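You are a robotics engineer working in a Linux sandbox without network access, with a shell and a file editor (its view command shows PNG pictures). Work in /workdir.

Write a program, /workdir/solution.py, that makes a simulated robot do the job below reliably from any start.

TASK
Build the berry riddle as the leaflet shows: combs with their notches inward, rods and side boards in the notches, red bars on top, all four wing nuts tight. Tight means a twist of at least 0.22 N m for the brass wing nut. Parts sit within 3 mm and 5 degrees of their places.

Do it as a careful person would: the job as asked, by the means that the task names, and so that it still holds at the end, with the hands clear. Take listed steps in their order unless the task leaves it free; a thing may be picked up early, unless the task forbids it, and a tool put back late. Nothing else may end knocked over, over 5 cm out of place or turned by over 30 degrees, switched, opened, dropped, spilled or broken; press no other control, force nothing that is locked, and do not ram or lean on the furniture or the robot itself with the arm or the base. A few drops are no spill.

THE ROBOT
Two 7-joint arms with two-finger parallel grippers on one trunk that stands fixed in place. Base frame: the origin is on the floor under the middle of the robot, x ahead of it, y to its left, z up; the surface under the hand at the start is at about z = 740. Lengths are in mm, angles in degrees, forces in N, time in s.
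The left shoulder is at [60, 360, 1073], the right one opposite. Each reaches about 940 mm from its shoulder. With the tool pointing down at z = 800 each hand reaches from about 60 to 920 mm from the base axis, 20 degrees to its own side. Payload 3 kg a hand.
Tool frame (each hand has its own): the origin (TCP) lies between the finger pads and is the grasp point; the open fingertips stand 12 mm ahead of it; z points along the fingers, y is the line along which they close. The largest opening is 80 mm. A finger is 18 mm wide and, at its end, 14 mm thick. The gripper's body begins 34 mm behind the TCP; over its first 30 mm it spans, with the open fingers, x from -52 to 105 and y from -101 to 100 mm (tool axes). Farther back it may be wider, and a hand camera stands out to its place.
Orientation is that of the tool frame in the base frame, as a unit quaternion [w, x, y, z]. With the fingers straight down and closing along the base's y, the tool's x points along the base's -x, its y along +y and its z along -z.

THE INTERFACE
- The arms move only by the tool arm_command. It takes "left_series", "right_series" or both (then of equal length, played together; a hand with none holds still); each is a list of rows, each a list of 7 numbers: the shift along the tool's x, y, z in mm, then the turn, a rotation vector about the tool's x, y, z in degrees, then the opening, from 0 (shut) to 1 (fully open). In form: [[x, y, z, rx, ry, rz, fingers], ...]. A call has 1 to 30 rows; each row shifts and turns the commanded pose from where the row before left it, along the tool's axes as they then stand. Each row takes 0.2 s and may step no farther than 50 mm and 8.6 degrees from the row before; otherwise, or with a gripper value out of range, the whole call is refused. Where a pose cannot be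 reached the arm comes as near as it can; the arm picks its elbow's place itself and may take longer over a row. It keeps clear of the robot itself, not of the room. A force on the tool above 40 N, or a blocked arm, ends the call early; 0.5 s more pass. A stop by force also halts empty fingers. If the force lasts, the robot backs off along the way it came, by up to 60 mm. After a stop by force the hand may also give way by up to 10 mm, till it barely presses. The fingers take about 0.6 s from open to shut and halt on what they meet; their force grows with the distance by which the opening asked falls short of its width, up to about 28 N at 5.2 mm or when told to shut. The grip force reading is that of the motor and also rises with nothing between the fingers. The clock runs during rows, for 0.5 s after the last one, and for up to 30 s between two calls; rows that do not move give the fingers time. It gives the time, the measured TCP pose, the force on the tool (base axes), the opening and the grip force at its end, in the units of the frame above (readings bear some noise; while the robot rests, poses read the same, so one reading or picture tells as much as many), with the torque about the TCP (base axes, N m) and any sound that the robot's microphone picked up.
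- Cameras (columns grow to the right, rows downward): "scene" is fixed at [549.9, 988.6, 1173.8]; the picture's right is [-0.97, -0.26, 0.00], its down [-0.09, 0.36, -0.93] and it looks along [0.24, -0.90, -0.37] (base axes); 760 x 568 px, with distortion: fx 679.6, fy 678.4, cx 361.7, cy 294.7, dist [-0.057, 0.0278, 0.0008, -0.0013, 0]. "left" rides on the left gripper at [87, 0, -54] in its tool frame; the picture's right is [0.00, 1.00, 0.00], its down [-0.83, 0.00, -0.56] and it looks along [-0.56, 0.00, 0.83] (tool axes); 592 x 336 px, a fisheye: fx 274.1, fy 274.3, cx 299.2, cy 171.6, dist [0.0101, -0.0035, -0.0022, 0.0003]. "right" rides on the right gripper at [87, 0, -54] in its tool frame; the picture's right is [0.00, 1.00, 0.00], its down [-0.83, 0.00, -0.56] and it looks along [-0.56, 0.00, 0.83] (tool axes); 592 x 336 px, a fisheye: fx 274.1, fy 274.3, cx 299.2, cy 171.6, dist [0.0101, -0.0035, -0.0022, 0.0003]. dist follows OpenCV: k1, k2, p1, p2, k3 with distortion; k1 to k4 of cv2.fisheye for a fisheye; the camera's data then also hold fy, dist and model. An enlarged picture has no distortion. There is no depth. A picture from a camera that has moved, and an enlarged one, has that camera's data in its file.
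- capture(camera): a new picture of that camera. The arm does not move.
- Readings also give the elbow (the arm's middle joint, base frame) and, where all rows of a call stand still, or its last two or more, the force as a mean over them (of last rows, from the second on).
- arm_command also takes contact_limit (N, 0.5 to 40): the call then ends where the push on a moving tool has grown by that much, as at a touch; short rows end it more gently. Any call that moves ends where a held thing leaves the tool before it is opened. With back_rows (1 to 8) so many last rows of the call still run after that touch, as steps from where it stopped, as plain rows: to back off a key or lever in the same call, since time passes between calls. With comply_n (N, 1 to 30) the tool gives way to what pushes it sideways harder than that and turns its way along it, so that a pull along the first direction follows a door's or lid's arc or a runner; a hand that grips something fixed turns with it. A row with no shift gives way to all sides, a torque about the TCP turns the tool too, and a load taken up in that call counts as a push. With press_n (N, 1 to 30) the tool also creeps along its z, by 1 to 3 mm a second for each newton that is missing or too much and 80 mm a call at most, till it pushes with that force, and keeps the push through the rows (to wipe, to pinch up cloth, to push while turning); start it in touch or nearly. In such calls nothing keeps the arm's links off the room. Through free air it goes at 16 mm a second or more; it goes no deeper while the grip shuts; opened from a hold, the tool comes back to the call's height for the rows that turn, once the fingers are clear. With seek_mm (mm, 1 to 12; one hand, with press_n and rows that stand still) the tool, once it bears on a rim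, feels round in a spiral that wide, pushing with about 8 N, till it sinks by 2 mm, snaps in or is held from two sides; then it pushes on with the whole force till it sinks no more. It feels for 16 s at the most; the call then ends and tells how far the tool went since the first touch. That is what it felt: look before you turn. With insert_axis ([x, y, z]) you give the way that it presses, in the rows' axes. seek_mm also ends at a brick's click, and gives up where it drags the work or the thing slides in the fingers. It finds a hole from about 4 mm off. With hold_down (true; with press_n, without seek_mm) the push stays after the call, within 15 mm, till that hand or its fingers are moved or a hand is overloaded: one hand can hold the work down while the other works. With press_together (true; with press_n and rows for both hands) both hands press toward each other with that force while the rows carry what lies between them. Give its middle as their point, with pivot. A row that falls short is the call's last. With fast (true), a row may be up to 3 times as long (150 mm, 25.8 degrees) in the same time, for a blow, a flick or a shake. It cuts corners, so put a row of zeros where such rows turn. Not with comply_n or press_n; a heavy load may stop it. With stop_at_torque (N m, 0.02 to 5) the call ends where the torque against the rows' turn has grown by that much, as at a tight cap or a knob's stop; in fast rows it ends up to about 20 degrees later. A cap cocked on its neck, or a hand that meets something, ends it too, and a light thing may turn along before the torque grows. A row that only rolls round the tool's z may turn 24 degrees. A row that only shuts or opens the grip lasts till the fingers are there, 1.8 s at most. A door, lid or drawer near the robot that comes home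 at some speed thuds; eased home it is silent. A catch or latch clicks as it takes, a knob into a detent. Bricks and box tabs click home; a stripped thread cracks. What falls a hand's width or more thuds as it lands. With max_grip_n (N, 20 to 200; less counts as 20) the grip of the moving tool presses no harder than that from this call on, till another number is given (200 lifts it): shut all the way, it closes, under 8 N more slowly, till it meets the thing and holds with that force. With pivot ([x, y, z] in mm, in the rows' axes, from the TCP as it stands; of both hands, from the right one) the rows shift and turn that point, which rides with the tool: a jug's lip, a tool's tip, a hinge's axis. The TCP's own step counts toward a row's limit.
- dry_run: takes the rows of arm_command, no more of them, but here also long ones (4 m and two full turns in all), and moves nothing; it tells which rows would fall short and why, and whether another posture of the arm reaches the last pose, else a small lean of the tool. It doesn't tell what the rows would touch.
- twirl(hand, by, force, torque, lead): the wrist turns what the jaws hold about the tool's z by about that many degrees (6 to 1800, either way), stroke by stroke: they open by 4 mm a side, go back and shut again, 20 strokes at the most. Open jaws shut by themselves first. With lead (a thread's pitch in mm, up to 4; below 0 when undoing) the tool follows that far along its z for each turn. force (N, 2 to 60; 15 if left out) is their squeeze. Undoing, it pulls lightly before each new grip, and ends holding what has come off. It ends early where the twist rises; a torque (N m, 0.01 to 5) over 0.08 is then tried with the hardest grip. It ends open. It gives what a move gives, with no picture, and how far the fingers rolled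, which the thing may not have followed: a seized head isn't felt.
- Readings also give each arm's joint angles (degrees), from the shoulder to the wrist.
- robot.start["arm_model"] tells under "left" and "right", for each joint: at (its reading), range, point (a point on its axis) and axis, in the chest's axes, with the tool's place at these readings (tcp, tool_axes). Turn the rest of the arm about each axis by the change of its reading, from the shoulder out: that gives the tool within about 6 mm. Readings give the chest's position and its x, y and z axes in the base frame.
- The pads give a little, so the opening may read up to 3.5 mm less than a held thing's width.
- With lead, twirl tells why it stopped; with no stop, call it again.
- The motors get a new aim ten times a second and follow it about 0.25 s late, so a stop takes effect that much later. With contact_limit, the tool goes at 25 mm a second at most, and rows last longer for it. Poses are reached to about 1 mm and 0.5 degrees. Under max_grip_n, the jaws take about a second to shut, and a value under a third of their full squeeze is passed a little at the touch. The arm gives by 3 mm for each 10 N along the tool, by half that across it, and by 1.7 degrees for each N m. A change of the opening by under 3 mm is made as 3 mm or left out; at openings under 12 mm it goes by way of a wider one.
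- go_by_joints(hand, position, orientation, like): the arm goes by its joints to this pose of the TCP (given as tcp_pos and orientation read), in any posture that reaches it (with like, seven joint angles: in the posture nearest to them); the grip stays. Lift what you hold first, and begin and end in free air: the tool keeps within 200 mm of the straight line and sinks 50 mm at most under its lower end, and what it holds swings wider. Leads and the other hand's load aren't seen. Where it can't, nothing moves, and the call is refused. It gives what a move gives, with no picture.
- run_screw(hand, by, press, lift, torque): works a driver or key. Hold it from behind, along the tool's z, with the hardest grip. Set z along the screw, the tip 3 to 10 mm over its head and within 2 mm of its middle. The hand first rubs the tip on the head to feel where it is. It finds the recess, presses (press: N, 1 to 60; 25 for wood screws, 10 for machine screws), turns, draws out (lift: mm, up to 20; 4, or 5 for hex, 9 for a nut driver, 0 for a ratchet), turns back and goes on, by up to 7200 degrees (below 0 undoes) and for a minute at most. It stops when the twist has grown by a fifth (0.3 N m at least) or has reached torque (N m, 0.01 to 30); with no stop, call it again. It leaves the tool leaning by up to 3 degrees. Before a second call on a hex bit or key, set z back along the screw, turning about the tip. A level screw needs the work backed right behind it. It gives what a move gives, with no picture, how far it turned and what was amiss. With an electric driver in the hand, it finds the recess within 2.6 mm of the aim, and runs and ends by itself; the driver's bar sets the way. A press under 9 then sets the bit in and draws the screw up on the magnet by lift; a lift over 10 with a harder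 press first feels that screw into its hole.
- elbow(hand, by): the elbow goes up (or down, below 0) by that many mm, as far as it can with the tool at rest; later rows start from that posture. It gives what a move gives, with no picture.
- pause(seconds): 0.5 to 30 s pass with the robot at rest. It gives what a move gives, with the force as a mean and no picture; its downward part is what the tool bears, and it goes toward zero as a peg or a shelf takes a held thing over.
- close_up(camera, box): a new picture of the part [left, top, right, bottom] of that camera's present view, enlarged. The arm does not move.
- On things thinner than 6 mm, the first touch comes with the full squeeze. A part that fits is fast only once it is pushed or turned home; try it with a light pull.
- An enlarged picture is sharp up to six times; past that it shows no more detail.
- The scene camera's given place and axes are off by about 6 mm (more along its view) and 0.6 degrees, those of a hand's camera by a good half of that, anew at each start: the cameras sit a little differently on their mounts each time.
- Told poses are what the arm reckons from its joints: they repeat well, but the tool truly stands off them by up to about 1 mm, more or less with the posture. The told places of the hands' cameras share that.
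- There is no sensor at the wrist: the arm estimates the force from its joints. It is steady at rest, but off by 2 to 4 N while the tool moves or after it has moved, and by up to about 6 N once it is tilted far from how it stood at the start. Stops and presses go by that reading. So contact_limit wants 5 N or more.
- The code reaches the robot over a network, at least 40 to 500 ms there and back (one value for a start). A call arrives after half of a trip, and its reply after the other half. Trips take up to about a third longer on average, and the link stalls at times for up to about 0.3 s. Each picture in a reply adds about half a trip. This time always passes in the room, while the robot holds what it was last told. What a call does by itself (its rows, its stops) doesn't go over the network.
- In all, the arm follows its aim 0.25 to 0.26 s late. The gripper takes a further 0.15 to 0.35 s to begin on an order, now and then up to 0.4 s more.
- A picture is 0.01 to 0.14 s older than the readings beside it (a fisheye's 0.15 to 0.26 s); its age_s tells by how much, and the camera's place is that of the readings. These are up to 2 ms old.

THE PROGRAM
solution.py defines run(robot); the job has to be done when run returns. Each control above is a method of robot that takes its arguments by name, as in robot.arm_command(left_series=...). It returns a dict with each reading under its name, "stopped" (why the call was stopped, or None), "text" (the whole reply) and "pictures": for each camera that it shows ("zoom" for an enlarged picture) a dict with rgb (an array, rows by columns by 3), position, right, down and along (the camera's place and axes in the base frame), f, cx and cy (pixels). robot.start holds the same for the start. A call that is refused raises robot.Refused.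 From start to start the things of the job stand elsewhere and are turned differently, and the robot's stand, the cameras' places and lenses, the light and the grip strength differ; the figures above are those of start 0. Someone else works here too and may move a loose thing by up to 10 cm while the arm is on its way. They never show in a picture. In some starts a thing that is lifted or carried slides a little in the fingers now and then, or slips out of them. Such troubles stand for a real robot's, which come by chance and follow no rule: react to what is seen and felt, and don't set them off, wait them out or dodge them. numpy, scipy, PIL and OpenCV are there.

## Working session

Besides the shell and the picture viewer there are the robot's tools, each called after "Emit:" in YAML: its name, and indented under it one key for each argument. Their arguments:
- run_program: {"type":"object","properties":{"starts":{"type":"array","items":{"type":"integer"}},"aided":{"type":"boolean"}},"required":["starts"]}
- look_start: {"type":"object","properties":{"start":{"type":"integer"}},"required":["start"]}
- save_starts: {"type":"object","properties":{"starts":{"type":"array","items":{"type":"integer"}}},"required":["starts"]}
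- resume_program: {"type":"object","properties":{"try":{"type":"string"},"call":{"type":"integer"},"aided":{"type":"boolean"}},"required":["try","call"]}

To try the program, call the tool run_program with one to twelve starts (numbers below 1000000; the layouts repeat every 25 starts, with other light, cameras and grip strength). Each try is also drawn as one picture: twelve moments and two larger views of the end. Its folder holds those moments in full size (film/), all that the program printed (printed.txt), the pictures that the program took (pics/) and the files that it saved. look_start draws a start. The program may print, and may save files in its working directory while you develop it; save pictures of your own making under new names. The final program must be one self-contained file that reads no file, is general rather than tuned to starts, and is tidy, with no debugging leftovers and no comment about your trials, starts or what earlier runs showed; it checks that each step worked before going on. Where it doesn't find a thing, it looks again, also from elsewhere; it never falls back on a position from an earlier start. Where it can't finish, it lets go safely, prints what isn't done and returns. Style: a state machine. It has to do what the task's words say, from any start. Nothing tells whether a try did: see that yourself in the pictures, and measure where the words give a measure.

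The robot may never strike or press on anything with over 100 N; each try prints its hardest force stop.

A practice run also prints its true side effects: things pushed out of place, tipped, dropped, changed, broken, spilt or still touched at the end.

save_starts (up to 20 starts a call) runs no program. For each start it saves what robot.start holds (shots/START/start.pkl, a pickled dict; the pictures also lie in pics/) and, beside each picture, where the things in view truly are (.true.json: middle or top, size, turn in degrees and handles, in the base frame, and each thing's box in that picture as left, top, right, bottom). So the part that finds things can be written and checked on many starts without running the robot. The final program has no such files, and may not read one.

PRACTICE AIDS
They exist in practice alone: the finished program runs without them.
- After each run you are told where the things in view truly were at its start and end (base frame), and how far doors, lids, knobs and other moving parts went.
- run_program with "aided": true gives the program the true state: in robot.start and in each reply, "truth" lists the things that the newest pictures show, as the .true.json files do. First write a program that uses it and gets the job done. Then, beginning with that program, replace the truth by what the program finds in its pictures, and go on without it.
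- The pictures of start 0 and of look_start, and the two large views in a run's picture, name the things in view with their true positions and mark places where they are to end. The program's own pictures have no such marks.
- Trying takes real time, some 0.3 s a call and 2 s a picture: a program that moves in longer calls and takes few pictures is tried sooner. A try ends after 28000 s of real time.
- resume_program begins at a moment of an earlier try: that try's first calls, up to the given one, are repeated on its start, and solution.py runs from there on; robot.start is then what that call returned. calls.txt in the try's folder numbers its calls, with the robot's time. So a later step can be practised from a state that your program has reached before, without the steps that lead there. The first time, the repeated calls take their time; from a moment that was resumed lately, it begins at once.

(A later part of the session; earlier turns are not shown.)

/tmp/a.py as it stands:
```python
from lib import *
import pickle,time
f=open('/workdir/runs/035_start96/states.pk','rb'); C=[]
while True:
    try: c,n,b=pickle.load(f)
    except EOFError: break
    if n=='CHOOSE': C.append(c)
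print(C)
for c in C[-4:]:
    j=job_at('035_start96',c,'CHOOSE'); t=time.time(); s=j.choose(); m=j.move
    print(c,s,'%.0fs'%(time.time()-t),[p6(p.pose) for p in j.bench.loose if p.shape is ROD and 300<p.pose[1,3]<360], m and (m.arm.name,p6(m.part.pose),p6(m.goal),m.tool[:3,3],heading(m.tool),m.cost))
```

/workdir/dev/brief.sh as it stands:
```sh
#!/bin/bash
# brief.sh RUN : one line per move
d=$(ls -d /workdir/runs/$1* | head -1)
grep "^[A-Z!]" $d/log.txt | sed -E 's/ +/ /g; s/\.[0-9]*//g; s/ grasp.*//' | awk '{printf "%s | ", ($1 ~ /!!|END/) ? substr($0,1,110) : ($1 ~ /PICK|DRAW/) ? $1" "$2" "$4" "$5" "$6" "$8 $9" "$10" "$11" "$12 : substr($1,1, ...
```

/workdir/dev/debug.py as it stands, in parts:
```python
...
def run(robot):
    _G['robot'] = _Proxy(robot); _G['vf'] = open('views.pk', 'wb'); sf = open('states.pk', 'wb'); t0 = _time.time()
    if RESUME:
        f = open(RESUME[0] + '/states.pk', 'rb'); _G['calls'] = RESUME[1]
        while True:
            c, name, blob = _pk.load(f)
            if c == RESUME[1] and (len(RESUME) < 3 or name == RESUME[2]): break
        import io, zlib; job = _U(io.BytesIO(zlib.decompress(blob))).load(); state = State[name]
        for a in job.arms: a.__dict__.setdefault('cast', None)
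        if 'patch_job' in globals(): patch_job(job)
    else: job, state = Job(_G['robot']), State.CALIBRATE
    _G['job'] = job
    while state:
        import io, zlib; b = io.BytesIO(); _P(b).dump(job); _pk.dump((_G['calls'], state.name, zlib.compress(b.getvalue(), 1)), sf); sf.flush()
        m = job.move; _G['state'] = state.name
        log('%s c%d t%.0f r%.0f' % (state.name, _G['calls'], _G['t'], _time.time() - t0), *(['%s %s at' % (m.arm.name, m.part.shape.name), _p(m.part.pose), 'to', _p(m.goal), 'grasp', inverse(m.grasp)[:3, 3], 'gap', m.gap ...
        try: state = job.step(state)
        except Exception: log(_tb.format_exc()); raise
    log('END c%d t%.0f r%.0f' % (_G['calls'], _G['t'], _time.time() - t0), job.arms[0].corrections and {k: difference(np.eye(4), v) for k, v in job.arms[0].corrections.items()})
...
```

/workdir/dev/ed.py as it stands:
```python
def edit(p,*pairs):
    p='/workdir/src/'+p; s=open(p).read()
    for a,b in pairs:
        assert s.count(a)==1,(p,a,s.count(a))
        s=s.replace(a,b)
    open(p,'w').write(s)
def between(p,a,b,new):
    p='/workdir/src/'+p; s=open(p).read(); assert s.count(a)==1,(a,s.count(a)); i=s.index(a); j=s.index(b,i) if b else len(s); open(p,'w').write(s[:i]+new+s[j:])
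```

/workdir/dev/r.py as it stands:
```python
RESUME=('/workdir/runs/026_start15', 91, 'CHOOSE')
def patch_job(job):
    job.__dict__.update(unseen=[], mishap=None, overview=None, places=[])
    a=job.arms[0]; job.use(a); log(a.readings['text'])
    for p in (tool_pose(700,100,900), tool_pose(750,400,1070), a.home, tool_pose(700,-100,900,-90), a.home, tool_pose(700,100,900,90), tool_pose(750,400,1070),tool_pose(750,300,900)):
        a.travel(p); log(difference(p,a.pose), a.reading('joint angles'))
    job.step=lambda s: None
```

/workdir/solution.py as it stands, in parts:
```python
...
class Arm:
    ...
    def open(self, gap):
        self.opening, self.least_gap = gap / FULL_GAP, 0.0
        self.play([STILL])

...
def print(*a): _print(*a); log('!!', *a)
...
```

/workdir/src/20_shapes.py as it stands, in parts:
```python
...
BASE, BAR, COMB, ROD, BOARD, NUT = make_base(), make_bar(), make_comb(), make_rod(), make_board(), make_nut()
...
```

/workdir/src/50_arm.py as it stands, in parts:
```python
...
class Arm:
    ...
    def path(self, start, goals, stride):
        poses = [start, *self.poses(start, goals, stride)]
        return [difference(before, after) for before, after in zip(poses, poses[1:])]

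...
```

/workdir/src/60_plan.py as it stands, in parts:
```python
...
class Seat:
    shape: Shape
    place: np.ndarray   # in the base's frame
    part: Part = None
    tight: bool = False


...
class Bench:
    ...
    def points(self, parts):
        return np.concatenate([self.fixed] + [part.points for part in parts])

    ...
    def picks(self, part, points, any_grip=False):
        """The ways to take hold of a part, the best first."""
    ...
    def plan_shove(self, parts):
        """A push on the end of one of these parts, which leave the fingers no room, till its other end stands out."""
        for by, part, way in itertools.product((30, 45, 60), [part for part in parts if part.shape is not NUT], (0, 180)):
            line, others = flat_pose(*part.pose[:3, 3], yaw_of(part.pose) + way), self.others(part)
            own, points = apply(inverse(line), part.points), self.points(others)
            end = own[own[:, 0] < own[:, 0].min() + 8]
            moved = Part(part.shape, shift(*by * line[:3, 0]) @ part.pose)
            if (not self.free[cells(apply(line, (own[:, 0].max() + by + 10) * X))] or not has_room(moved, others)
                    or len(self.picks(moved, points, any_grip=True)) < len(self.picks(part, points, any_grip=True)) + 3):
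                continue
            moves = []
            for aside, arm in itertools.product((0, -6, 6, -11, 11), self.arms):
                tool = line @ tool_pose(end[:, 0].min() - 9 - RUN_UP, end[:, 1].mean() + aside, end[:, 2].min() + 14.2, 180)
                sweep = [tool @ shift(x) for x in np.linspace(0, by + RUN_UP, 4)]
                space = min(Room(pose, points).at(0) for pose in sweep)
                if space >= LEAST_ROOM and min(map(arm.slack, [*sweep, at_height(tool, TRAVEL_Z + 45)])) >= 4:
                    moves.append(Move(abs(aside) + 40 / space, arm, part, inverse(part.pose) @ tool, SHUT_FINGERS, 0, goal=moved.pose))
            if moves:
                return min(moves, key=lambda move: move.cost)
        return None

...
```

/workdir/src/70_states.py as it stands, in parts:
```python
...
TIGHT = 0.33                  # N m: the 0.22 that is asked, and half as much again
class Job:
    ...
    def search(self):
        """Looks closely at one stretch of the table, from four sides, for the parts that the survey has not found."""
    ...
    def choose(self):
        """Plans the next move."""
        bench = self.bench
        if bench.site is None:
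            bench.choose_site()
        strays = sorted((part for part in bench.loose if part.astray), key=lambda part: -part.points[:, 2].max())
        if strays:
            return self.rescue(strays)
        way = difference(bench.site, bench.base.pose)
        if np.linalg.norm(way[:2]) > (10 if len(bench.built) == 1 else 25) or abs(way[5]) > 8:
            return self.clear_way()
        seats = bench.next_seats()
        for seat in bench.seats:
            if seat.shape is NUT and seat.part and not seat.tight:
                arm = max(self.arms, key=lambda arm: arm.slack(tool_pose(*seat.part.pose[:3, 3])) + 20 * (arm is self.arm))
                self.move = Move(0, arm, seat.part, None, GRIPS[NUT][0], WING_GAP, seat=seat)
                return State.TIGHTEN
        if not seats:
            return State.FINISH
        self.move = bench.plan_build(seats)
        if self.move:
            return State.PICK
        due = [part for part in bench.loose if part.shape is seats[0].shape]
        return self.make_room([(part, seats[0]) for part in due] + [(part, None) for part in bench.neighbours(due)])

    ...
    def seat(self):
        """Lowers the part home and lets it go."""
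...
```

```bash
cd /workdir; sed -n '480,$p' src/70_states.py
```

```text
        return State.AIM

    def aim(self):
        """Holds the part just over its seat and measures the two against each other."""
        arm, bench, shape = self.arm, self.bench, self.move.part.shape
        on_studs = shape not in (ROD, BOARD)
        hover = raised(self.tool_for(self.seat_pose()), ENTRY[shape] + (13 if on_studs else 6))
        arm.demand(arm.go(at_height(hover, max(arm.aim[2, 3], hover[2, 3])), hover, stride=30))
        if on_studs:
            places = [bench.base.pose @ shift(x, y) for x, y in STUD_PLACES]
            mark = min(places, key=lambda place: distance(place, hover @ shift(x=40)))
            points = apply(mark, corners(box(-8, 8, -8, 8, STUD_TOP - 14, STUD_TOP)))
        else:
            comb = min(bench.open_combs(), key=lambda comb: distance(comb.pose, hover @ MOUNT))
            mark, points = comb.pose, around(comb.points, hover @ shift(x=85), 40)
        view = arm.look(np.concatenate([self.held_points(), points]))
        self.demand_held(view)
        if on_studs:
            play = np.array([1, shape is NUT, 0, 0, 0, 0])   # a comb or a bar hides the stud's top
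            found = fit([view], STUD, mark, 3.5 * play, 1.5 * play, bench.solids(bench.base))
        else:
            found = refine([view], COMB, mark, mark, [0.5, 0.5, 0.2, 0, 0, 0], bench.solids(comb))
        if found.support > GOOD_FIT and found.points > 12 and distance(found.pose, mark) < (4 if found.support > 0.7 else 2.5):
            bench.set_base(shift(*(found.pose[:2, 3] - mark[:2, 3])) @ bench.base.pose)
        feeler = (NUT_FEELERS if shape is NUT else FEELERS)[self.attempts]
        hover = raised(self.tool_for(self.seat_pose()), ENTRY[shape] + 3) @ shift(*feeler)
        arm.demand(arm.go(raised(hover, 3), hover, stride=8))
        arm.align(hover, *{BOARD: (0.35, 120), ROD: (0.6, 60)}.get(shape, (0.5, 0)))
        return State.ENTER

    def lower(self, depth):
        """Lowers the carried part, and tells whether it went freely or was pushed up in the fingers."""
        arm, shape, before = self.arm, self.move.part.shape, self.held
        bottom = arm.aim[2, 3] - depth
        stopped = arm.sink(depth, 2, limit=6)
        if shape is NUT:
            stopped = arm.pose[2, 3] > bottom + 2.5
        self.demand_held(arm.look(self.held_points()))
        near_end = np.sign(before[0, 0]) * shape.boxes[:, 1, 0].max() * X
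        ends = [near_end, -near_end] if shape in (COMB, BAR) else [near_end]   # a thin part's far end is not measured well
        return not stopped and np.abs(apply(self.held, ends) - apply(before, ends))[:, 2].max() < 2.2

    def back_off(self, top):
        """Draws the part out again, for another attempt."""
        self.attempts += 1
        self.arm.demand(self.arm.go(top, stride=5))
        if self.attempts == len(FEELERS):
            raise Setback(f"the {self.move.part.shape.name} does not go into its seat")
        return State.APPROACH if self.attempts % 3 == 1 else State.AIM

    def set_outward(self, by):
        """Combs and bars are set outward within their play, which leaves room for the rods and boards."""
        outward = unit((self.seat_pose()[:3, 3] - self.bench.base.pose[:3, 3]) * (X + Y))
        self.arm.demand(self.arm.go(shift(*outward * by) @ self.arm.aim, stride=1))

    def enter(self):
        """Lowers the part a little way into its seat; a bar has to pass the ends of the boards as well."""
        move, arm, shape = self.move, self.arm, self.move.part.shape
        top = arm.aim
        entered = self.lower(3 + min({COMB: 11, BAR: 10, NUT: PLAIN_TIP - 0.5}.get(shape, 7), ENTRY[shape] - move.short))
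        if entered and shape is BAR:
            self.set_outward(1.3 + 0.3 * self.attempts)
            entered = self.lower(9)
        return State.SEAT if entered else self.back_off(raised(top, 8))

    def seat(self):
        """Lowers the part home and lets it go."""
        move, arm, shape = self.move, self.arm, self.move.part.shape
        goal = self.seat_pose()
        bottom = self.tool_for(goal)[2, 3]
        if shape is COMB:
            arm.demand(arm.sink(arm.aim[2, 3] - bottom - 2, 5, limit=10))
            self.set_outward(1.6)
        if shape is NUT:
            arm.open(WING_GAP)
            self.held, move.part.pose = None, raised(goal, ENTRY[NUT] - PLAIN_TIP)
        else:
            if not move.short:
                arm.sink(arm.aim[2, 3] - bottom + 0.3, 4, limit=8)
                if arm.pose[2, 3] > bottom + 6:
                    return self.back_off(at_height(arm.aim, bottom + ENTRY[shape] + 11))
            move.part.pose = goal
            self.let_go()
        self.bench.build_in(move.part, move.seat)
        self.surveys = 0
        return State.TIGHTEN if shape is NUT else State.CHECK

    # ------------------------------------------------------------ the nuts

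    def measure_nut(self):
        """Fits the nut on its stud, and tells how high it stands over the bar."""
        nut, home = self.move.part, self.bench.place_of(self.move.seat)
        view = self.arm.look(apply(home, corners(box(-18, 18, -18, 18, 0, 26))), margin=45)
        nut.pose = fit_on_stud([view], flat_pose(*home[:2, 3], nut.pose[2, 3], yaw_of(nut.pose))).pose
        return nut.pose[2, 3] - home[2, 3]

    def grip_nut(self, start):
        """Goes round the wings with open fingers, and shuts them on the hub."""
        arm = self.arm
        arm.opening, arm.least_gap = WING_GAP / FULL_GAP, 0.0
        arm.demand(arm.play([STILL] + arm.path(arm.aim, [start], 9)))
        if not arm.shut(self.move.grip.width):
            if arm.gap < 2 * STUD_RADIUS + 1:
                self.move.seat.part = None
            raise Setback("the fingers did not shut on the nut")

    def turn_nut(self, end, pace, press, enough):
        """Turns the gripped nut till the hand is at the end of its stroke; tells whether the twist became enough."""
        arm = self.arm
        while (way := (heading(arm.aim) - heading(end) + 90) % 360 - 90) > 2:
            count = math.ceil(way / pace)
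            stopped = arm.play([np.array([0, 0, way / 360 * PITCH + press, 0, 0, way]) / count] * count, stop_at_torque=0.35)
            press = 0.0
            if stopped or arm.twist > enough / 2:
                for _ in range(6):
                    arm.play([np.array([0, 0, 0, 0, 0, 4]), STILL, STILL])
                    if not enough / 4 < arm.twist < enough:
                        break
                if arm.twist >= enough:
                    return True
        return False

    def tighten(self):
        """Runs the nut down in half turns, the last ones slowly.

        The twist that it bears is the reading with the fingers shut, less the reading when they have opened.
        """
        seat, nut, arm = self.move.seat, self.move.part, self.move.arm
        last = arm.azimuth(nut.pose) + arm.side * np.mean(arm.roll_range) - 90

        def at(yaw):
            return tool_pose(*self.bench.place_of(seat)[:2, 3], TURNING_Z, yaw)

        def along_wings():
            return at(last + 15 + (yaw_of(nut.pose) - last - 15) % 180)

        if distance(arm.aim, at(0)) > 12:
            self.use(arm)
            self.refit_riddle([self.overlook(heading(along_wings()))])
            arm.travel(raised(along_wings(), 22), gap=WING_GAP)
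            arm.demand(arm.sink(22, 5, limit=7))
        height, start, idle = self.measure_nut(), along_wings(), 0.0
        for _ in range(30):
            self.grip_nut(start)
            if self.turn_nut(at(last), 22.5 if height > 1.6 else 6, 1.2 * (height > 5), idle + TIGHT + 0.12):
                loaded = arm.twist
                arm.open(WING_GAP)
                idle, nut.pose = arm.twist, flat_pose(*nut.pose[:2, 3], self.bench.place_of(seat)[2, 3], heading(arm.aim) + 32)
                height, start = self.measure_nut(), along_wings()
                if loaded - idle >= TIGHT:
                    break
            else:
                start, height = at(last + 180), height - PITCH * ((heading(start) - last) % 360) / 360
        else:
            raise Setback("the nut does not become tight")
        arm.demand(arm.go(raised(arm.aim, 24), stride=12, rest=0))
        if height > 2.5:
            raise Setback("the nut binds before it is down")
        seat.tight = True
        return State.CHOOSE

    # ------------------------------------------------------------ setbacks and the end

    def free_hand(self):
        """Lets go, and rises."""
        arm = self.arm
        self.held = None
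        if arm.aim[2, 3] < TRAVEL_Z - 1:
            if arm.gap > 1 and not arm.opening:
                arm.open(arm.gap + RELEASE_GAP)
            arm.least_gap = 0.0
            arm.travel(at_height(arm.aim, TRAVEL_Z))

    def recover(self):
        """A part that the hand still holds goes back, or to another free place; then the robot looks at how things stand."""
        if self.uncalibrated:
            return State.CALIBRATE
        self.unsure, self.attempts = True, 0
        if self.held is not None and self.arm.least_gap:
            move = dataclasses.replace(self.move, goal=self.origin, seat=None, onward=None)
            if self.move.goal is self.origin or Part(move.part.shape, self.origin).astray:
                move = self.bench.plan_park(move.part, picks=[move]) or move
            self.move = move
            return State.PARK
        if self.held is not None or self.arm.aim[2, 3] < TRAVEL_Z - 1:
            self.mishap = self.arm.pose
        self.free_hand()
        return State.CHECK if len(self.bench.built) > 1 and self.riddle_seen else State.SURVEY

    def finish(self):
        """Sets down what the hand may hold, clears the hands away and tells what is left to do."""
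        for seat in self.bench.seats:
            if not seat.part:
                print(f"Not done: a {seat.shape.name} is not in its place.")
            elif seat.shape is NUT and not seat.tight:
                print("Not done: a nut is not tight.")
        if self.held is not None and self.arm.least_gap:
            tool = self.setting_down(self.origin)
            self.arm.travel(at_height(tool, TRAVEL_Z), tolerance=30)
            self.arm.sink(TRAVEL_Z - tool[2, 3], 5, limit=6)
        self.free_hand()
        self.use(None)
        return None


def run(robot):
    job, state = Job(robot), State.CALIBRATE
    while state:
        state = job.step(state)
```

```bash
cd /workdir; cat > /tmp/e.py <<'EOF'
import sys; sys.path.insert(0,'dev')
from ed import edit
edit('60_plan.py',
('''        """A push on the end of one of these parts, which leave the fingers no room, till its other end stands out."""
        for by, part, way in itertools.product((30, 45, 60), [part for part in parts if part.shape is not NUT], (0, 180)):
''','''        """A push on the end of one of these parts, which leave the fingers no room, till the end of one stands out."""
        def cramped(part, among):
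            return len(self.picks(part, self.points([other for other in among if other is not part]), any_grip=True)) < 3

        parts = [part for part in parts if part.shape is not NUT and cramped(part, self.parts)]
        for by, part, way in itertools.product((40, 30), parts, (0, 180)):
'''),
('''                    or len(self.picks(moved, points, any_grip=True)) < len(self.picks(part, points, any_grip=True)) + 3):
''','''                    or all(cramped(other, others + [moved]) for other in [moved] + parts if other is not part)):
'''))
EOF
python3 /tmp/e.py; dev/build.sh dev/debug.py; cat dev/build.sh; ./py /tmp/a.py
```

```text
2508 solution.py
#!/bin/bash
# build.sh [extra files] : solution.py = src/* + extras
cd /workdir; cat src/*.py "$@" > solution.py; python3 -m py_compile solution.py && wc -l solution.py
[31, 49, 68, 90, 117, 143, 168, 193, 225, 255, 268, 283, 296]
255 State.SHOVE 2s [array([775.15, 328.72, 764.19, 177.97,   0.06]), array([769.39, 344.66, 758.01,   0.03,   0.  ])] ('left', array([775.15, 328.72, 764.19, 177.97,   0.06]), array([815.12, 327.3 , 764.19, 177.97,   0.06]), array([637.34, 322.61, 772.53]), 177.9658220366423, np.float64(30.14911128790463))
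268 State.SHOVE 2s [array([775.41, 328.69, 764.24, 177.99,   0.12]), array([769.57, 344.59, 758.01,  -0.05,   0.  ])] ('left', array([775.41, 328.69, 764.24, 177.99,   0.12]), array([815.38, 327.29, 764.24, 177.99,   0.12]), array([637.6 , 322.51, 772.68]), 177.99239101873363, np.float64(28.67810519984925))
283 State.SHOVE 2s [array([775.18, 328.64, 764.37, 177.93,   0.16]), array([769.27, 344.66, 758.01,  -0.  ,   0.  ])] ('left', array([775.18, 328.64, 764.37, 177.93,   0.16]), array([815.15, 327.2 , 764.37, 177.93,   0.16]), array([637.35, 322.61, 772.9 ]), 177.93302561450528, np.float64(29.559410202283356))
296 State.SHOVE 2s [array([775.45, 328.22, 764.74, 177.95,   0.11]), array([769.7 , 344.3 , 758.01,  -0.01,   0.  ])] ('left', array([775.45, 328.22, 764.74, 177.95,   0.11]), array([815.42, 326.79, 764.74, 177.95,   0.11]), array([637.63, 322.14, 773.16]), 177.95068666951664, np.float64(28.548356294082907))
```

```bash
cd /workdir; echo "RESUME=('/workdir/runs/035_start96',255,'CHOOSE')" > dev/r.py; sed -i "s/in ('PICK', 'DRAW_BASE')/in ('PICK', 'DRAW_BASE', 'SHOVE')/" dev/debug.py; dev/build.sh dev/debug.py dev/r.py; cat dev/chaos.py | head -30
```

```text
2509 solution.py
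# dev only: lets go of the carried part at a random moment of the lift or the carry
CHAOS = dict(comb=0.25, rod=0.15, board=0.2, bar=0.4, nut=0.45); CHAOS_MAX = 4
_play = Arm.play; _pick = Job.pick
def _pick2(self):
    _G.setdefault('rng', np.random.default_rng(int(abs(self.bench.base.pose[0, 3]) * 1000 + _time.time()) % 2 ** 31)); r = _G['rng']; _G['drop'] = None
    if not self.move.part.astray and _G.get('drops', 0) < CHAOS_MAX and r.random() < CHAOS[self.move.part.shape.name]: _G['drop'] = int(r.integers(4, 16) if r.random() < 0.6 else r.integers(16, 30))
    return _pick(self)
Job.pick = _pick2
def _play2(self, steps, **k):
    if _G.get('drop') is not None and self.least_gap and _G['state'] in ('PICK', 'APPROACH', 'PARK', 'AIM') and not k:
        n = _G['drop']
        if n >= len(steps) - 1: _G['drop'] = max(0, n - len(steps))
        else:
            _G['drop'] = None; _G['drops'] = _G.get('drops', 0) + 1; self.least_gap = 0.0
            _play(self, steps[:max(0, n - 3)]); self.opening = (self.gap + 8) / 80
            _play(self, steps[max(0, n - 3):n + 1]); self.opening = 0; _play(self, [STILL]); log('    CHAOS', _G['job'].move.part.shape.name, _p(self.pose))
            raise Setback(f"the part has slipped out of the {self.name} hand")
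    return _play(self, steps, **k)
Arm.play = _play2
```

Emit:
resume_program:
  try: "035_start96"
  call: 255
  aided: true

```text
start 96: the program ran to its end; ended at 1800 s after 662 calls; force stops 0; side effects: none; picture: runs/036_start96/film.png
truly, at the start (base frame, mm): riddle base middle [864.0, 12.0, 785.0], turned -100.0 degrees; birch rod middle [771.0, 477.0, 746.0], turned 2.0 degrees; birch rod middle [770.0, 388.0, 758.0], turned 0.0 degrees; birch rod middle [770.0, 347.0, 758.0], turned 0.0 degrees; birch rod middle [770.0, 304.0, 758.0], turned 0.0 degrees; birch rod middle [770.0, 263.0, 758.0], turned 0.0 degrees; birch rod middle [770.0, 222.0, 758.0], turned 0.0 degrees; birch rod middle [770.0, 183.0, 758.0], turned 0.0 degrees; notched comb middle [808.0, -185.0, 750.0], turned -88.0 degrees; side board middle [650.0, -49.0, 759.0], turned -88.0 degrees; clamp bar middle [846.0, -295.0, 753.0], turned -93.0 degrees; notched comb middle [836.0, -235.0, 750.0], turned 94.0 degrees; side board middle [704.0, -5.0, 759.0], turned -83.0 degrees; clamp bar middle [828.0, -397.0, 753.0], turned -72.0 degrees; brass wing nut middle [627.0, -203.0, 750.0], turned -23.0 degrees; brass wing nut middle [683.0, -241.0, 750.0], turned -21.0 degrees
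truly, at the end (base frame, mm): riddle base middle [683.0, 3.0, 785.0], turned -90.0 degrees; birch rod middle [733.0, 2.0, 786.0], turned -90.0 degrees; birch rod middle [699.0, 2.0, 786.0], turned -90.0 degrees; birch rod middle [665.0, 3.0, 786.0], turned -90.0 degrees; birch rod middle [631.0, 2.0, 786.0], turned -90.0 degrees; birch rod middle [716.0, 3.0, 786.0], turned -90.0 degrees; birch rod middle [648.0, 2.0, 786.0], turned 90.0 degrees; birch rod middle [682.0, 2.0, 786.0], turned 90.0 degrees; notched comb middle [683.0, -117.0, 782.0], turned -90.0 degrees; side board middle [616.0, 2.0, 799.0], turned -90.0 degrees; clamp bar middle [683.0, -116.0, 805.0], turned -90.0 degrees; notched comb middle [681.0, 122.0, 782.0], turned 90.0 degrees; side board middle [748.0, 3.0, 799.0], turned -90.0 degrees; clamp bar middle [681.0, 121.0, 805.0], turned -90.0 degrees; brass wing nut middle [766.0, 121.0, 828.0], turned -10.0 degrees; brass wing nut middle [766.0, -115.0, 828.0], turned -53.0 degrees
```

```bash
cd /workdir; head -70 runs/036_start96/log.txt | cut -c1-220; cat runs/036_start96/printed.txt; dev/brief.sh 036_start96 2>&1 | tail -15
```

```text
CHOOSE c255 t0 r0
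SHOVE c255 t0 r3 left rod at [775.15 328.72 764.19 177.97   0.06] to [815.12 327.3  764.19 177.97   0.06] grasp [137.51 -11.     8.33] gap 0 short 0.0 roll 0.0
    fit v1 rod s1.00 n152 [-0.43 -0.51  2.24  0.    0.68 -0.08]
    fit v2 rod s0.94 n116 [-0.17 -0.04 -0.45  0.   -0.08 -0.1 ]
    align [ 0.05  0.48  0.14  0.01 -0.25  0.08] -> [ 0.05  0.48  0.14  0.01 -0.25  0.08] 0
    sink 32.1 [-0.15  0.1  -0.08  0.   -0.3   0.04] F [-1.8  0.4  0.5]
SURVEY c263 t537 r14
    fit v3 riddle s0.84 n1222 [-0.31  0.4   0.   -0.    0.   -0.08]
    found 14 rod 816 327 764 y178 t0; bar 846 -296 740 y177 t0; bar 828 -398 740 y18 t0; rod 769 221 758 y-0 t0; board 731 -473 740 y-0 t0; rod 770 262 758 y-0 t0; rod 769 183 758 y-0 t0; board 819 -112 740 y90 t0; rod 7
CHOOSE c273 t555 r40
PICK c273 t555 r40 left rod at [769.54 344.71 758.01  -0.02   0.  ] to [760. 560. 746.   0.   0.] grasp [-112.     0.     8.2] gap 24.000000000060922 short 0 roll 0
    fit v7 rod s0.90 n228 [-1.85 -0.07  3.89  0.    0.81  0.13]
    refine v7 rod s0.89 n222 [ 2.37  0.02  0.    0.   -0.    0.  ]
    fit v8 rod s0.71 n127 [-1.04 -0.1  -0.01  0.    0.56 -0.05]
    refine v8 rod s0.72 n127 [ 0.93 -0.05  0.   -0.    0.   -0.03]
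    align [ 0.65 -0.26  0.22  0.11  0.34 -0.2 ] -> [ 0.65 -0.26  0.22  0.11  0.34 -0.2 ] 0
    sink 31.8 [ 1.29 -0.25 -0.28  0.13  0.3  -0.18] F [-2.6  2.6  1.6]
    shut 12.0 -> 10.6
    fit v9 rod s0.90 n71 [-1.87 -0.03 -0.95  0.    1.14  0.13]
PARK c284 t586 r57
    fit v10 rod s0.88 n68 [-0.4  -0.08 -0.4   0.    0.35 -0.04]
    stop c288 stopped in row 12 (left hand): the force on the tool changed by as much as was asked; the commanded pose now lies on the row's line, as far along as the tool got
    sink 48.4 [ 0.62 -0.24 -1.82  0.01 -0.04 -0.07] F [-2.4  1.   2.5]
RECOVER c290 t596 r64
CHECK c291 t598 r64
    fit v11 riddle s0.93 n1094 [ 0.07 -0.06  0.19  0.1   0.06 -0.05]
    refine v11 riddle s0.92 n1083 [ 0.   -0.1   0.01  0.    0.    0.01]
    refine v11 comb s0.90 n749 [ 0.   -0.02  0.01 -0.    0.    0.12]
    refine v11 comb s0.91 n709 [-0.04 -0.03  0.   -0.   -0.   -0.06]
    refine v11 rod s0.98 n372 [-0.21  0.19  0.02  0.   -0.    0.09]
    refine v11 rod s0.01 n4 [-0.15  0.01 -0.   -0.    0.    0.04]
    refine v11 rod s0.02 n7 [-0.13 -0.21  0.    0.    0.   -0.  ]
    refine v11 rod s0.03 n14 [ 0.02 -0.54  0.   -0.    0.    0.03]
    refine v11 rod s0.41 n161 [-0.12 -0.59 -0.   -0.    0.    0.02]
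    refine v11 rod s0.00 n2 [-0.09 -0.47  0.   -0.    0.    0.01]
    refine v11 rod s0.01 n6 [-0.09 -0.07  0.    0.   -0.   -0.01]
SURVEY c295 t605 r69
    fit v13 riddle s0.85 n1255 [-0.28  0.47  0.   -0.   -0.   -0.01]
    found 14 rod 816 327 764 y178 t0; bar 846 -296 740 y177 t0; bar 828 -398 740 y18 t0; board 731 -473 740 y-0 t0; rod 769 262 758 y-0 t0; rod 769 183 758 y0 t0; rod 769 221 758 y0 t0; board 819 -112 740 y90 t0; rod 750
CHOOSE c304 t620 r92
PICK c304 t620 r93 left rod at [815.63 327.34 764.24 177.92   0.22] to [600. 296. 746.  90.   0.] grasp [-38.    0.    8.2] gap 24.0 short 0 roll 0
    fit v17 rod s1.00 n298 [-0.36  0.07  0.51 -0.    0.2  -0.01]
    fit v18 rod s1.00 n244 [-0.18 -0.15  0.21  0.    0.13 -0.01]
    align [-0.4   0.42  0.44  0.23  0.21 -0.15] -> [-0.4   0.42  0.44  0.23  0.21 -0.15] 0
    sink 31.4 [-0.13  0.13  0.44  0.23  0.21 -0.14] F [-2.6  1.9  1.8]
    shut 12.0 -> 10.6
    fit v19 rod s1.00 n122 [-0.03  0.32 -0.42  0.   -0.27 -0.19]
PARK c315 t652 r107
    fit v20 rod s1.00 n123 [-0.    0.   -0.21  0.    0.11  0.05]
    stop c319 stopped in row 12 (left hand): the force on the tool changed by as much as was asked; the commanded pose now lies on the row's line, as far along as the tool got
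    sink 48.4 [ 0.    0.06 -0.49 -0.02 -0.15  0.1 ] F [-1.8  1.7  0.2]
RECOVER c321 t664 r116
CHECK c322 t665 r116
    fit v21 riddle s0.89 n946 [-0.35  0.6   0.28  0.06 -0.04  0.02]
    refine v21 riddle s0.87 n927 [-0.02 -0.    0.03  0.   -0.   -0.01]
    refine v21 comb s0.84 n404 [-0.17 -0.47  0.   -0.    0.    0.07]
    refine v21 comb s0.93 n845 [-0.   -0.01  0.01 -0.   -0.    0.08]
    refine v21 rod s0.96 n447 [ 0.79 -0.18  0.04  0.    0.   -0.11]
    refine v21 rod s0.02 n10 [ 0.33  0.04 -0.   -0.    0.    0.05]
    refine v21 rod s0.02 n9 [ 0.41 -0.06 -0.   -0.    0.    0.08]
    refine v21 rod s0.05 n24 [ 0.35  0.23  0.   -0.    0.   -0.09]
    refine v21 rod s0.05 n21 [ 0.14 -1.32  0.   -0.    0.    0.16]
    refine v21 rod s0.02 n10 [ 0.3   0.15 -0.    0.    0.    0.08]
    refine v21 rod s0.04 n19 [ 0.38 -0.32 -0.   -0.    0.   -0.05]
SURVEY c326 t670 r121
    fit v23 riddle s0.85 n1228 [-0.03 -0.22  0.   -0.   -0.   -0.  ]
    found 14 bar 846 -296 740 y177 t0; bar 828 -398 740 y18 t0; board 731 -472 740 y-0 t0; rod 770 221 758 y-0 t0; rod 770 183 758 y-0 t0; rod 770 262 758 y-0 t0; board 820 -112 740 y90 t0; rod 751 501 746 y1 t0; rod 761
CHOOSE c335 t686 r142
PICK c335 t686 r142 left rod at [599.95 295.98 746.01  89.86   0.  ] to [698.76   0.83 786.03  90.18   0.  ] grasp [-38.    0.    8.2] gap 24.000000000060886 short 0 roll 0
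    fit v27 rod s1.00 n309 [ 0.35 -0.26  0.11 -0.    0.47  0.14]
PICK c362 r174 left rod [761560 746 0 0 | APPc372 | AIMc374 | ENTc377 | SEAc379 | CHEc382 | CHOc386 | 
PICK c386 r201 left rod [750500 746 0 0 | APPc396 | AIMc398 | ENTc401 | SEAc403 | CHEc406 | CHOc410 | 
PICK c410 r227 left rod [769262 758 -0 0 | APPc420 | AIMc422 | ENTc425 | SEAc427 | CHEc429 | CHOc433 | 
PICK c433 r250 left rod [769182 758 -0 0 | APPc443 | AIMc445 | ENTc451 | SEAc453 | CHEc455 | CHOc459 | 
PICK c459 r273 left rod [769221 758 -0 0 | APPc469 | AIMc471 | ENTc475 | SEAc477 | CHEc479 | CHOc483 | 
PICK c483 r301 right board [731 -472 740 -0 | APPc494 | AIMc496 | ENTc507 | APPc510 | AIMc512 | ENTc515 | SEAc517 | CHEc520 | CHOc526 | 
PICK c526 r355 right board [819 -111 740 90 | APPc536 | AIMc538 | ENTc549 | SEAc551 | CHEc554 | CHOc558 | 
PICK c558 r393 right bar [846 -295 740 176 | APPc568 | AIMc570 | ENTc573 | SEAc578 | CHEc581 | CHOc585 | 
PICK c585 r429 right bar [828 -397 740 18 | APPc595 | AIMc597 | ENTc600 | SEAc605 | CHEc608 | CHOc612 | 
PICK c612 r467 right nut [634 -311 740 -2 | APPc622 | AIMc624 | ENTc628 | SEAc630 | TIGc631 | CHOc687 | 
PICK c687 r690 right nut [694 -337 740 155 | APPc698 | AIMc700 | ENTc703 | SEAc705 | TIGc706 | CHOc759 | 
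PICK c759 r861 right nut [682 -241 740 158 | APPc770 | AIMc772 | ENTc776 | SEAc778 | TIGc779 | CHOc827 | 
PICK c827 r1041 right nut [627 -204 740 157 | PARc838 | CHOc846 | 
PICK c846 r1062 left nut [609 -184 740 -149 | APPc857 | AIMc859 | ENTc862 | SEAc864 | TIGc865 | CHOc915 | 
FINc915 | END c917 t1800 r1234 {'left': array([-0, 0 , 1, 0, 0, -0]), 'right': array([ 2, -1, -0, -0, -0, -0])} | 
```

View /workdir/runs/036_start96/film.png

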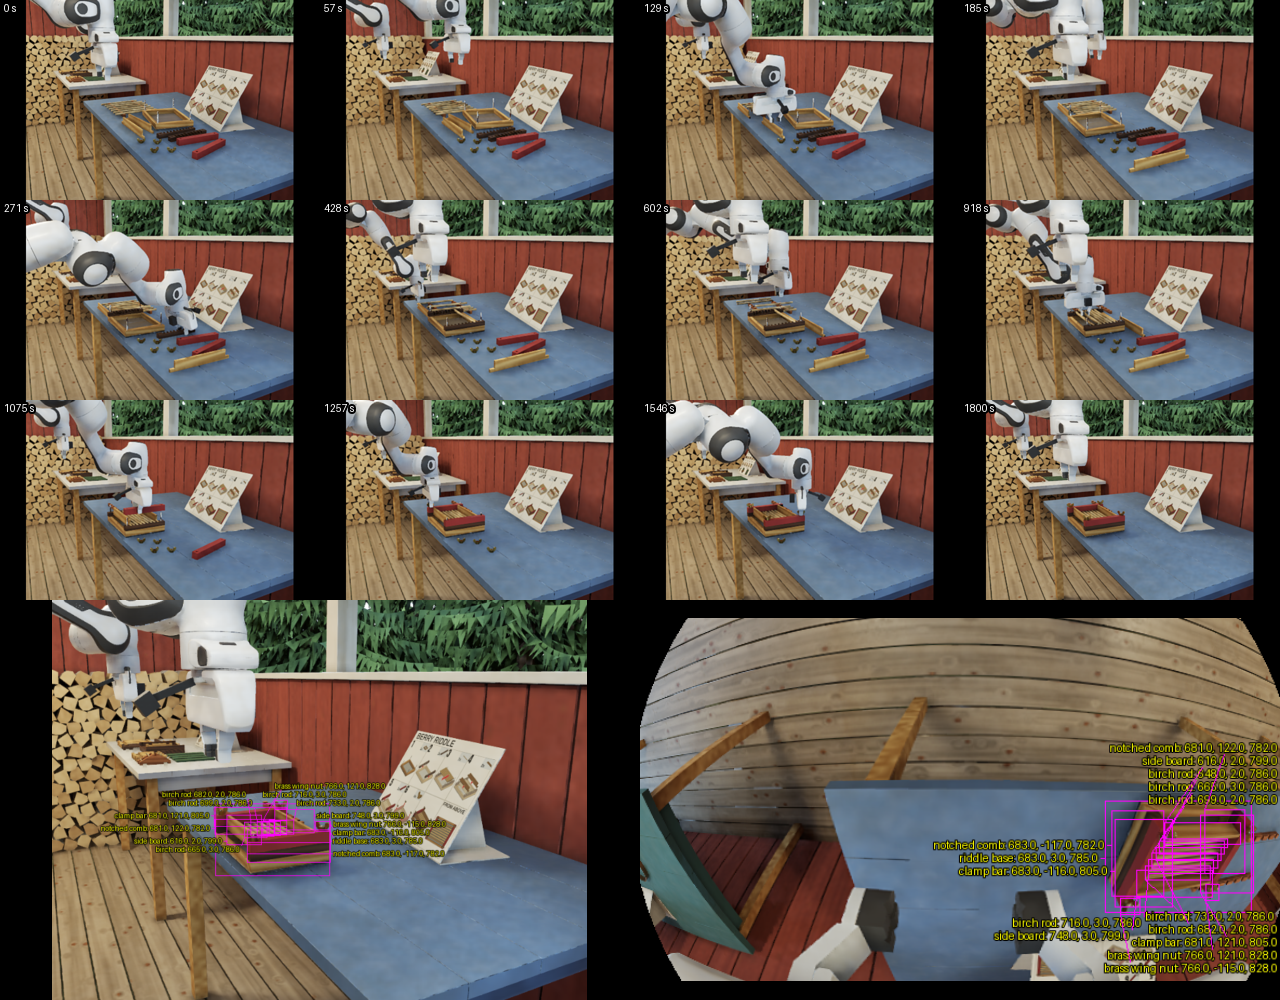

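```bash
cd /workdir; grep -n "\.tight\|tight:" src/*.py dev/*.py; cat > /tmp/e.py <<'EOF'
import sys; sys.path.insert(0,'dev')
from ed import edit
edit('60_plan.py',
('''    tight: bool = False
''','''    twist: float = 0.0  # that a nut has been seen to bear
'''))
edit('70_states.py',
('''            if seat.shape is NUT and seat.part and not seat.tight:
''','''            if seat.shape is NUT and seat.part and seat.twist < TIGHT:
'''),
('''        seat.tight = True
''','''        seat.twist = loaded - idle
'''),
('''            elif seat.shape is NUT and not seat.tight:
                print("Not done: a nut is not tight.")
''','''            elif seat.shape is NUT:
                print(f"A nut is tight, at {seat.twist:.2f} N m." if seat.twist >= TIGHT else "Not done: a nut is not tight.")
'''))
EOF
python3 /tmp/e.py; dev/build.sh; python3 -m pyflakes solution.py 2>&1 | head; python3 - <<'EOF'
import ast,re,collections
s=open('/workdir/solution.py').read(); t=ast.parse(s)
words=collections.Counter(re.findall(r'[A-Za-z_][A-Za-z_0-9]*',s))
names=set()
for n in ast.walk(t):
    if isinstance(n,(ast.FunctionDef,ast.ClassDef)): names.add(n.name)
    if isinstance(n,ast.Name) and isinstance(n.ctx,ast.Store): names.add(n.id)
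    if isinstance(n,ast.Attribute) and isinstance(n.ctx,ast.Store): names.add(n.attr)
    if isinstance(n,ast.arg): names.add(n.arg)
    if isinstance(n,ast.alias): names.add((n.asname or n.name).split('.')[0])
print('once:',[n for n in names if words[n]<2])
print('longest',max(map(len,s.split('\n'))))
print([l for l in s.split('\n') if re.search(r'\b(truth|debug|trial|start \d|open\(f|pickle|TODO)',l)])
print([l.strip() for l in s.split('\n') if 'print(' in l])
EOF
sed -n 1,60p solution.py
```

```text
src/60_plan.py:62:    tight: bool = False
src/70_states.py:306:            if seat.shape is NUT and seat.part and not seat.tight:
src/70_states.py:638:        seat.tight = True
src/70_states.py:674:            elif seat.shape is NUT and not seat.tight:
dev/exp1.py:29:Job.tighten = _tighten
2394 solution.py
python3.13: No module named pyflakes
once: ['shove', 'park', 'hand_over', 'tighten', 'pick', 'choose', 'recover', 'run', 'force', 'approach', 'finish', 'draw_base', 'check', 'calibrate']
longest 141
['    trials = random.uniform(-1, 1, (2500, 6))', '    trials[0] = 0', '        places = np.clip(trials.astype(np.float32) @ slopes.T + half + 0.5, 0, 2 * half).astype(np.int32)', '        total = score.ravel()[places + rows] @ weights - 0.004 * (trials ** 2 * (np.array(reach) > 0)).sum(1)', '        best = trials[np.argsort(-total)[:30]]', '        trials = np.concatenate([best, leaps, np.repeat(best, 30, 0) + random.normal(0, width, (900, 6))])']
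['print(f"{state.name}: {setback}")', 'print(f"CHECK: a {seat.shape.name} does not lie home")', 'print(reason)', 'print(f"Not done: a {seat.shape.name} is not in its place.")', 'print(f"A nut is tight, at {seat.twist:.2f} N m." if seat.twist >= TIGHT else "Not done: a nut is not tight.")']
"""Builds the berry riddle."""
import collections
import contextlib
import dataclasses
import enum
import functools
import itertools
import math

import cv2
import numpy as np
from scipy import ndimage
from scipy.spatial import KDTree
from scipy.spatial.transform import Rotation


# ---------------------------------------------------------------- geometry

X, Y, Z = np.eye(3)


def frame(position=(0, 0, 0), turn=None):
    """A rigid pose as a 4 x 4 matrix."""
    pose = np.eye(4)
    pose[:3, 3] = position
    if turn is not None:
        pose[:3, :3] = turn
    return pose


def rotation(vector):
    """The matrix of a rotation vector in degrees."""
    return cv2.Rodrigues(np.radians(np.array(vector, float)))[0]


def rotation_vector(turn):
    return Rotation.from_matrix(turn[:3, :3]).as_rotvec(degrees=True)


def shift(x=0.0, y=0.0, z=0.0):
    return frame((x, y, z))


def spin(x=0.0, y=0.0, z=0.0):
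    return frame(turn=rotation((x, y, z)))


def offset(six):
    """A pose from three shifts and a rotation vector."""
    return frame(six[:3], rotation(six[3:]))


def difference(a, b):
    """Shift and rotation vector that lead from pose a to pose b, in the axes of a."""
    step = inverse(a) @ b
    return np.r_[step[:3, 3], rotation_vector(step)]


def inverse(pose):
    return frame(-pose[:3, :3].T @ pose[:3, 3], pose[:3, :3].T)
```

```bash
cd /workdir; cat src/50_arm.py; head -5 runs/036_start96/calls.txt | cut -c1-300; ls runs/036_start96
```

```text
# ---------------------------------------------------------------- the arms

DOWN = frame(turn=np.diag([-1.0, 1.0, -1.0]))
MOUNT = frame((86.6, 0, -53.9), rotation((0, -34.2, 0)) @ np.c_[Y, -X, Z])
FULL_GAP = 80.0
STILL = np.zeros(6)
TRAVEL_Z = TABLE_Z + 145   # a carried part clears the studs
TRAVEL_X = 770.0           # and the leaflet
OUT_OF_REACH = "it did not get where it was sent"
EASY_POSTURE = [0, -15, 0, 135, 0, 60, 0]   # the joints' angles at home


class Setback(Exception):
    """A step did not go as planned."""


class Misjudged(Setback):
    """A part lies otherwise than the plan took it to."""


def tool_pose(x, y, z, yaw=0.0, pitch=0.0):
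    """Fingers down; at yaw 0 the camera is on the robot's side, and pitch raises it."""
    return flat_pose(x, y, z, yaw) @ DOWN @ spin(y=pitch)


def heading(tool):
    return math.degrees(math.atan2(-tool[0, 1], tool[1, 1]))


class Arm:
    def __init__(self, robot, name, readings, corrections):
        self.robot, self.name, self.readings, self.corrections = robot, name, readings, corrections
        self.side = 1 if name == "left" else -1
        self.lens = robot.start["pictures"][name]
        model = robot.start["arm_model"][name]
        points = np.array(model["point"])
        self.shoulder = points[0] + robot.start["chest position"]
        self.length = np.linalg.norm(points[3] - points[0]) + np.linalg.norm(points[4] - points[3])
        to_wrist = np.array(model["tool_axes"]) @ (points[4] - model["tcp"])
        self.wrist_back, self.wrist_aside = -to_wrist[2], math.hypot(*to_wrist[:2])
        self.roll_range = model["range"][6]
        self.opening = min(1.0, self.gap / FULL_GAP)
        self.home = tool_pose(430, 430 * self.side, 1060)
        self.aim = self.pose   # the pose that the arm was last told to take
        self.least_gap = 0.0   # while the fingers hold something
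        self.cast = None       # of its camera, at the first look over the table

    def reading(self, name):
        return self.readings[f"{self.name}_{name}"]

    @property
    def pose(self):
        w, x, y, z = self.reading("orientation")
        return frame(self.reading("tcp_pos"), Rotation.from_quat([x, y, z, w]).as_matrix())

    @property
    def gap(self):
        return self.reading("finger_gap")

    @property
    def force(self):
        return np.array(self.reading("wrist_force"))

    @property
    def twist(self):
        """The torque against a clockwise turn, seen from above."""
        return self.reading("wrist_torque")[2]

    def azimuth(self, tool):
        x, y, _ = tool[:3, 3] - self.shoulder
        return math.degrees(math.atan2(y, x))

    def roll(self, tool):
        """About how the wrist's last joint stands at a pose."""
        middle = np.mean(self.roll_range)
        return middle + wrap(self.side * (heading(tool) - self.azimuth(tool)) - middle)

    def slack(self, tool):
        """By how much a pose is within reach, in mm or degrees of the wrist's roll."""
        axis = tool[:3, 2]
        to_shoulder = self.shoulder - (tool[:3, 3] - self.wrist_back * axis)
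        stretch = np.linalg.norm(to_shoulder - self.wrist_aside * unit(to_shoulder - axis * (axis @ to_shoulder)))
        roll = self.roll(tool)
        return min(self.length - stretch, stretch - 300, roll - self.roll_range[0] - 8, self.roll_range[1] - 8 - roll)

    def nearer(self, tool, by):
        return shift(*unit((self.shoulder - tool[:3, 3]) * (X + Y)) * by) @ tool

    def poses(self, start, goals, stride):
        """The poses, a row apart, that lead through the goals, turning the way that the wrist allows."""
        for goal in goals:
            swing = self.side * (self.roll(goal) - self.roll(start)) + self.azimuth(goal) - self.azimuth(start)
            lean = rotation_vector(inverse(spin(z=swing) @ start) @ goal)
            count = max(distance(start, goal) / stride, (abs(swing) + np.linalg.norm(lean)) / 8)
            if start[2, 2] < -0.9999 and np.linalg.norm(lean) < 0.5:   # a row that only rolls may be longer
                count = min(count, max(distance(start, goal) / min(stride, 1.0), abs(swing) / 23))
            count = math.ceil(count - 1e-4)
            for share in np.arange(1, count + 1) / max(count, 1):
                turn = rotation(Z * swing * share) @ start[:3, :3] @ rotation(lean * share)
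                yield frame(start[:3, 3] + share * (goal[:3, 3] - start[:3, 3]), turn)
            start = goal

    def path(self, start, goals, stride):
        poses = [start, *self.poses(start, goals, stride)]
        return [difference(before, after) for before, after in zip(poses, poses[1:])]

    def play(self, steps, **options):
        """Runs steps given in the tool's axes, and tells why they were stopped, if they were.

        The robot takes rows to a tenth of a millimetre, so each row makes up for the rounding of the last.
        """
        exact = self.aim
        for first in range(0, len(steps), 30):
            rows, aim = [], self.aim
            for step in steps[first:first + 30]:
                exact = exact @ offset(step)
                row = difference(aim, exact).round(1)
                aim = aim @ offset(row)
                rows.append([*map(float, row), self.opening])
            reply = self.robot.arm_command(**{f"{self.name}_series": rows}, **options)
            self.readings.update(reply)
            stopped = reply["stopped"] or (OUT_OF_REACH if distance(aim, self.pose) > 6 else None)
            self.aim = self.pose if stopped else aim
            if self.gap < self.least_gap:
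                self.least_gap = 0.0
                raise Setback(f"the part has slipped out of the {self.name} hand")
            if stopped:
                return stopped
        return None

    def go(self, *goals, gap=None, stride=45.0, rest=3, **options):
        if gap is not None:
            self.opening = gap / FULL_GAP
        return self.play(self.path(self.aim, goals, stride) + [STILL] * rest, **options)

    def crossing(self, leave, reach):
        """The corners of a way on the robot's side of the leaflet, along which the arm can make the turn."""
        ends = [shift(x=min(0, TRAVEL_X - pose[0, 3])) @ pose for pose in (leave, reach)]
        ways = ([self.nearer(pose, by) for pose in ends] for by in range(0, 200, 25))
        return next((way for way in ways if min(map(self.slack, self.poses(way[0], way[1:], 45)), default=9) > 3), ends)

    def route(self, goal):
        """Up, across, and down to the goal."""
        height = max(TRAVEL_Z, min(self.aim[2, 3], goal[2, 3]))
        leave, reach = (at_height(pose, max(height, pose[2, 3])) for pose in (self.aim, goal))
        far = abs(leave[1, 3] - reach[1, 3]) > 60 or abs(wrap(heading(leave) - heading(reach))) > 20
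        return [leave, *(self.crossing(leave, reach) if far else []), reach, goal]

    def travel(self, goal, gap=None, rest=3, tolerance=8):
        if gap is not None and self.aim[2, 3] < TRAVEL_Z - 1:
            self.travel(self.route(goal)[0], rest=0, tolerance=20)
        stopped = self.go(*self.route(goal), gap=gap, rest=rest)
        if stopped == OUT_OF_REACH:
            stopped = self.go(*self.route(goal), rest=rest)
        if stopped != OUT_OF_REACH or distance(self.pose, goal) > tolerance:
            self.demand(stopped)
        miss = difference(self.aim, self.pose)   # after a stop, the robot's aim is known only roughly
        if rest and np.linalg.norm(miss[3:]) > 1.5:
            self.aim = self.pose
        elif rest and np.linalg.norm(miss[:3]) > 1.2:
            self.aim = frame(self.pose[:3, 3], self.aim[:3, :3])

    def wound_up(self):
        """In the course of many moves, the joints that turn along the arm may near their ends."""
        return np.abs(self.reading("joint angles"))[[0, 2, 4]].max() > 100

    def unwind(self):
        self.travel(self.home, tolerance=150)
        x, y, z, w = Rotation.from_matrix(self.home[:3, :3]).as_quat()
        with contextlib.suppress(self.robot.Refused):
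            self.readings.update(self.robot.go_by_joints(hand=self.name, position=self.home[:3, 3].tolist(),
                                                         orientation=[float(part) for part in (w, x, y, z)], like=EASY_POSTURE))
            self.aim = self.home if distance(self.pose, self.home) < 3 else self.pose

    def demand(self, stopped):
        if stopped:
            raise Setback(f"the {self.name} hand was stopped: {stopped}")

    def align(self, goal, tolerance, arm_length=0.0):
        """Brings the tool to a pose more closely than one move does; it shakes off friction by a hop."""
        for gain in (0.8, 0.6, 0.5, 0.4, 0.4, 0.3, 0.3, 0.3):
            miss, turn = goal[:3, 3] - self.pose[:3, 3], wrap(heading(goal) - heading(self.pose))
            if max(abs(miss @ goal[:3, 1]) + arm_length * abs(math.radians(turn)), 0.6 * np.linalg.norm(miss[:2])) < tolerance:
                break
            aim = frame(self.aim[:3, 3] + gain * miss, rotation(gain * turn * Z) @ self.aim[:3, :3])
            self.demand(self.play(self.path(self.aim, [raised(aim, 3)], 9) + self.path(raised(aim, 3), [aim], 1.6) + [STILL] * 3))

    def sink(self, by, stride, limit):
        """Goes straight down, gently; tells whether it met something on the way."""
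        return self.go(raised(self.aim, -by), stride=stride, contact_limit=limit)

    def open(self, gap):
        self.opening, self.least_gap = gap / FULL_GAP, 0.0
        if self.play([STILL]):   # a stop halts the fingers too
            self.play([STILL])

    def shut(self, width):
        """Tells whether the fingers met something of this width."""
        self.open(0)
        met = width - 4 < self.gap < width + 1.5
        self.least_gap = width - 5 if met else 0.0
        return met

    def look(self, points, margin=10):
        """An enlarged picture of the part of the view in which the points lie."""
        local = apply(inverse(self.pose @ MOUNT @ self.corrections[self.name]), points)
        angle = np.arctan2(np.hypot(local[:, 0], local[:, 1]), local[:, 2])
        pixels = [self.lens["cx"], self.lens["cy"]] + self.lens["f"] * angle[:, None] * unit(local[:, :2])
        size = np.array(self.lens["rgb"].shape[1::-1])
        half = np.maximum(80, np.ptp(pixels, axis=0) / 2 + margin)
        middle = (pixels.min(0) + pixels.max(0)) / 2
        corners = np.r_[np.clip(middle - half, 0, size - 30), np.clip(middle + half, 30, size)]
        reply = self.robot.close_up(camera=self.name, box=[int(value) for value in corners])
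        view = View(reply["pictures"]["zoom"], self.corrections, self.name, self.cast)
        self.cast = view.cast if self.cast is None else self.cast
        view.tool = view.told @ inverse(MOUNT)
        view.screens.append((np.concatenate([HAND[:2], finger_boxes(self.gap)]) + [[-1.5], [1.5]], view.tool))
        return view


1 1.7 s arm_command
2 4.2 s arm_command
3 4.4 s close_up
4 9.0 s arm_command
5 9.2 s close_up
calls.txt
film
film.png
log.txt
pics
printed.txt
solution.py
states.pk
views.pk
```

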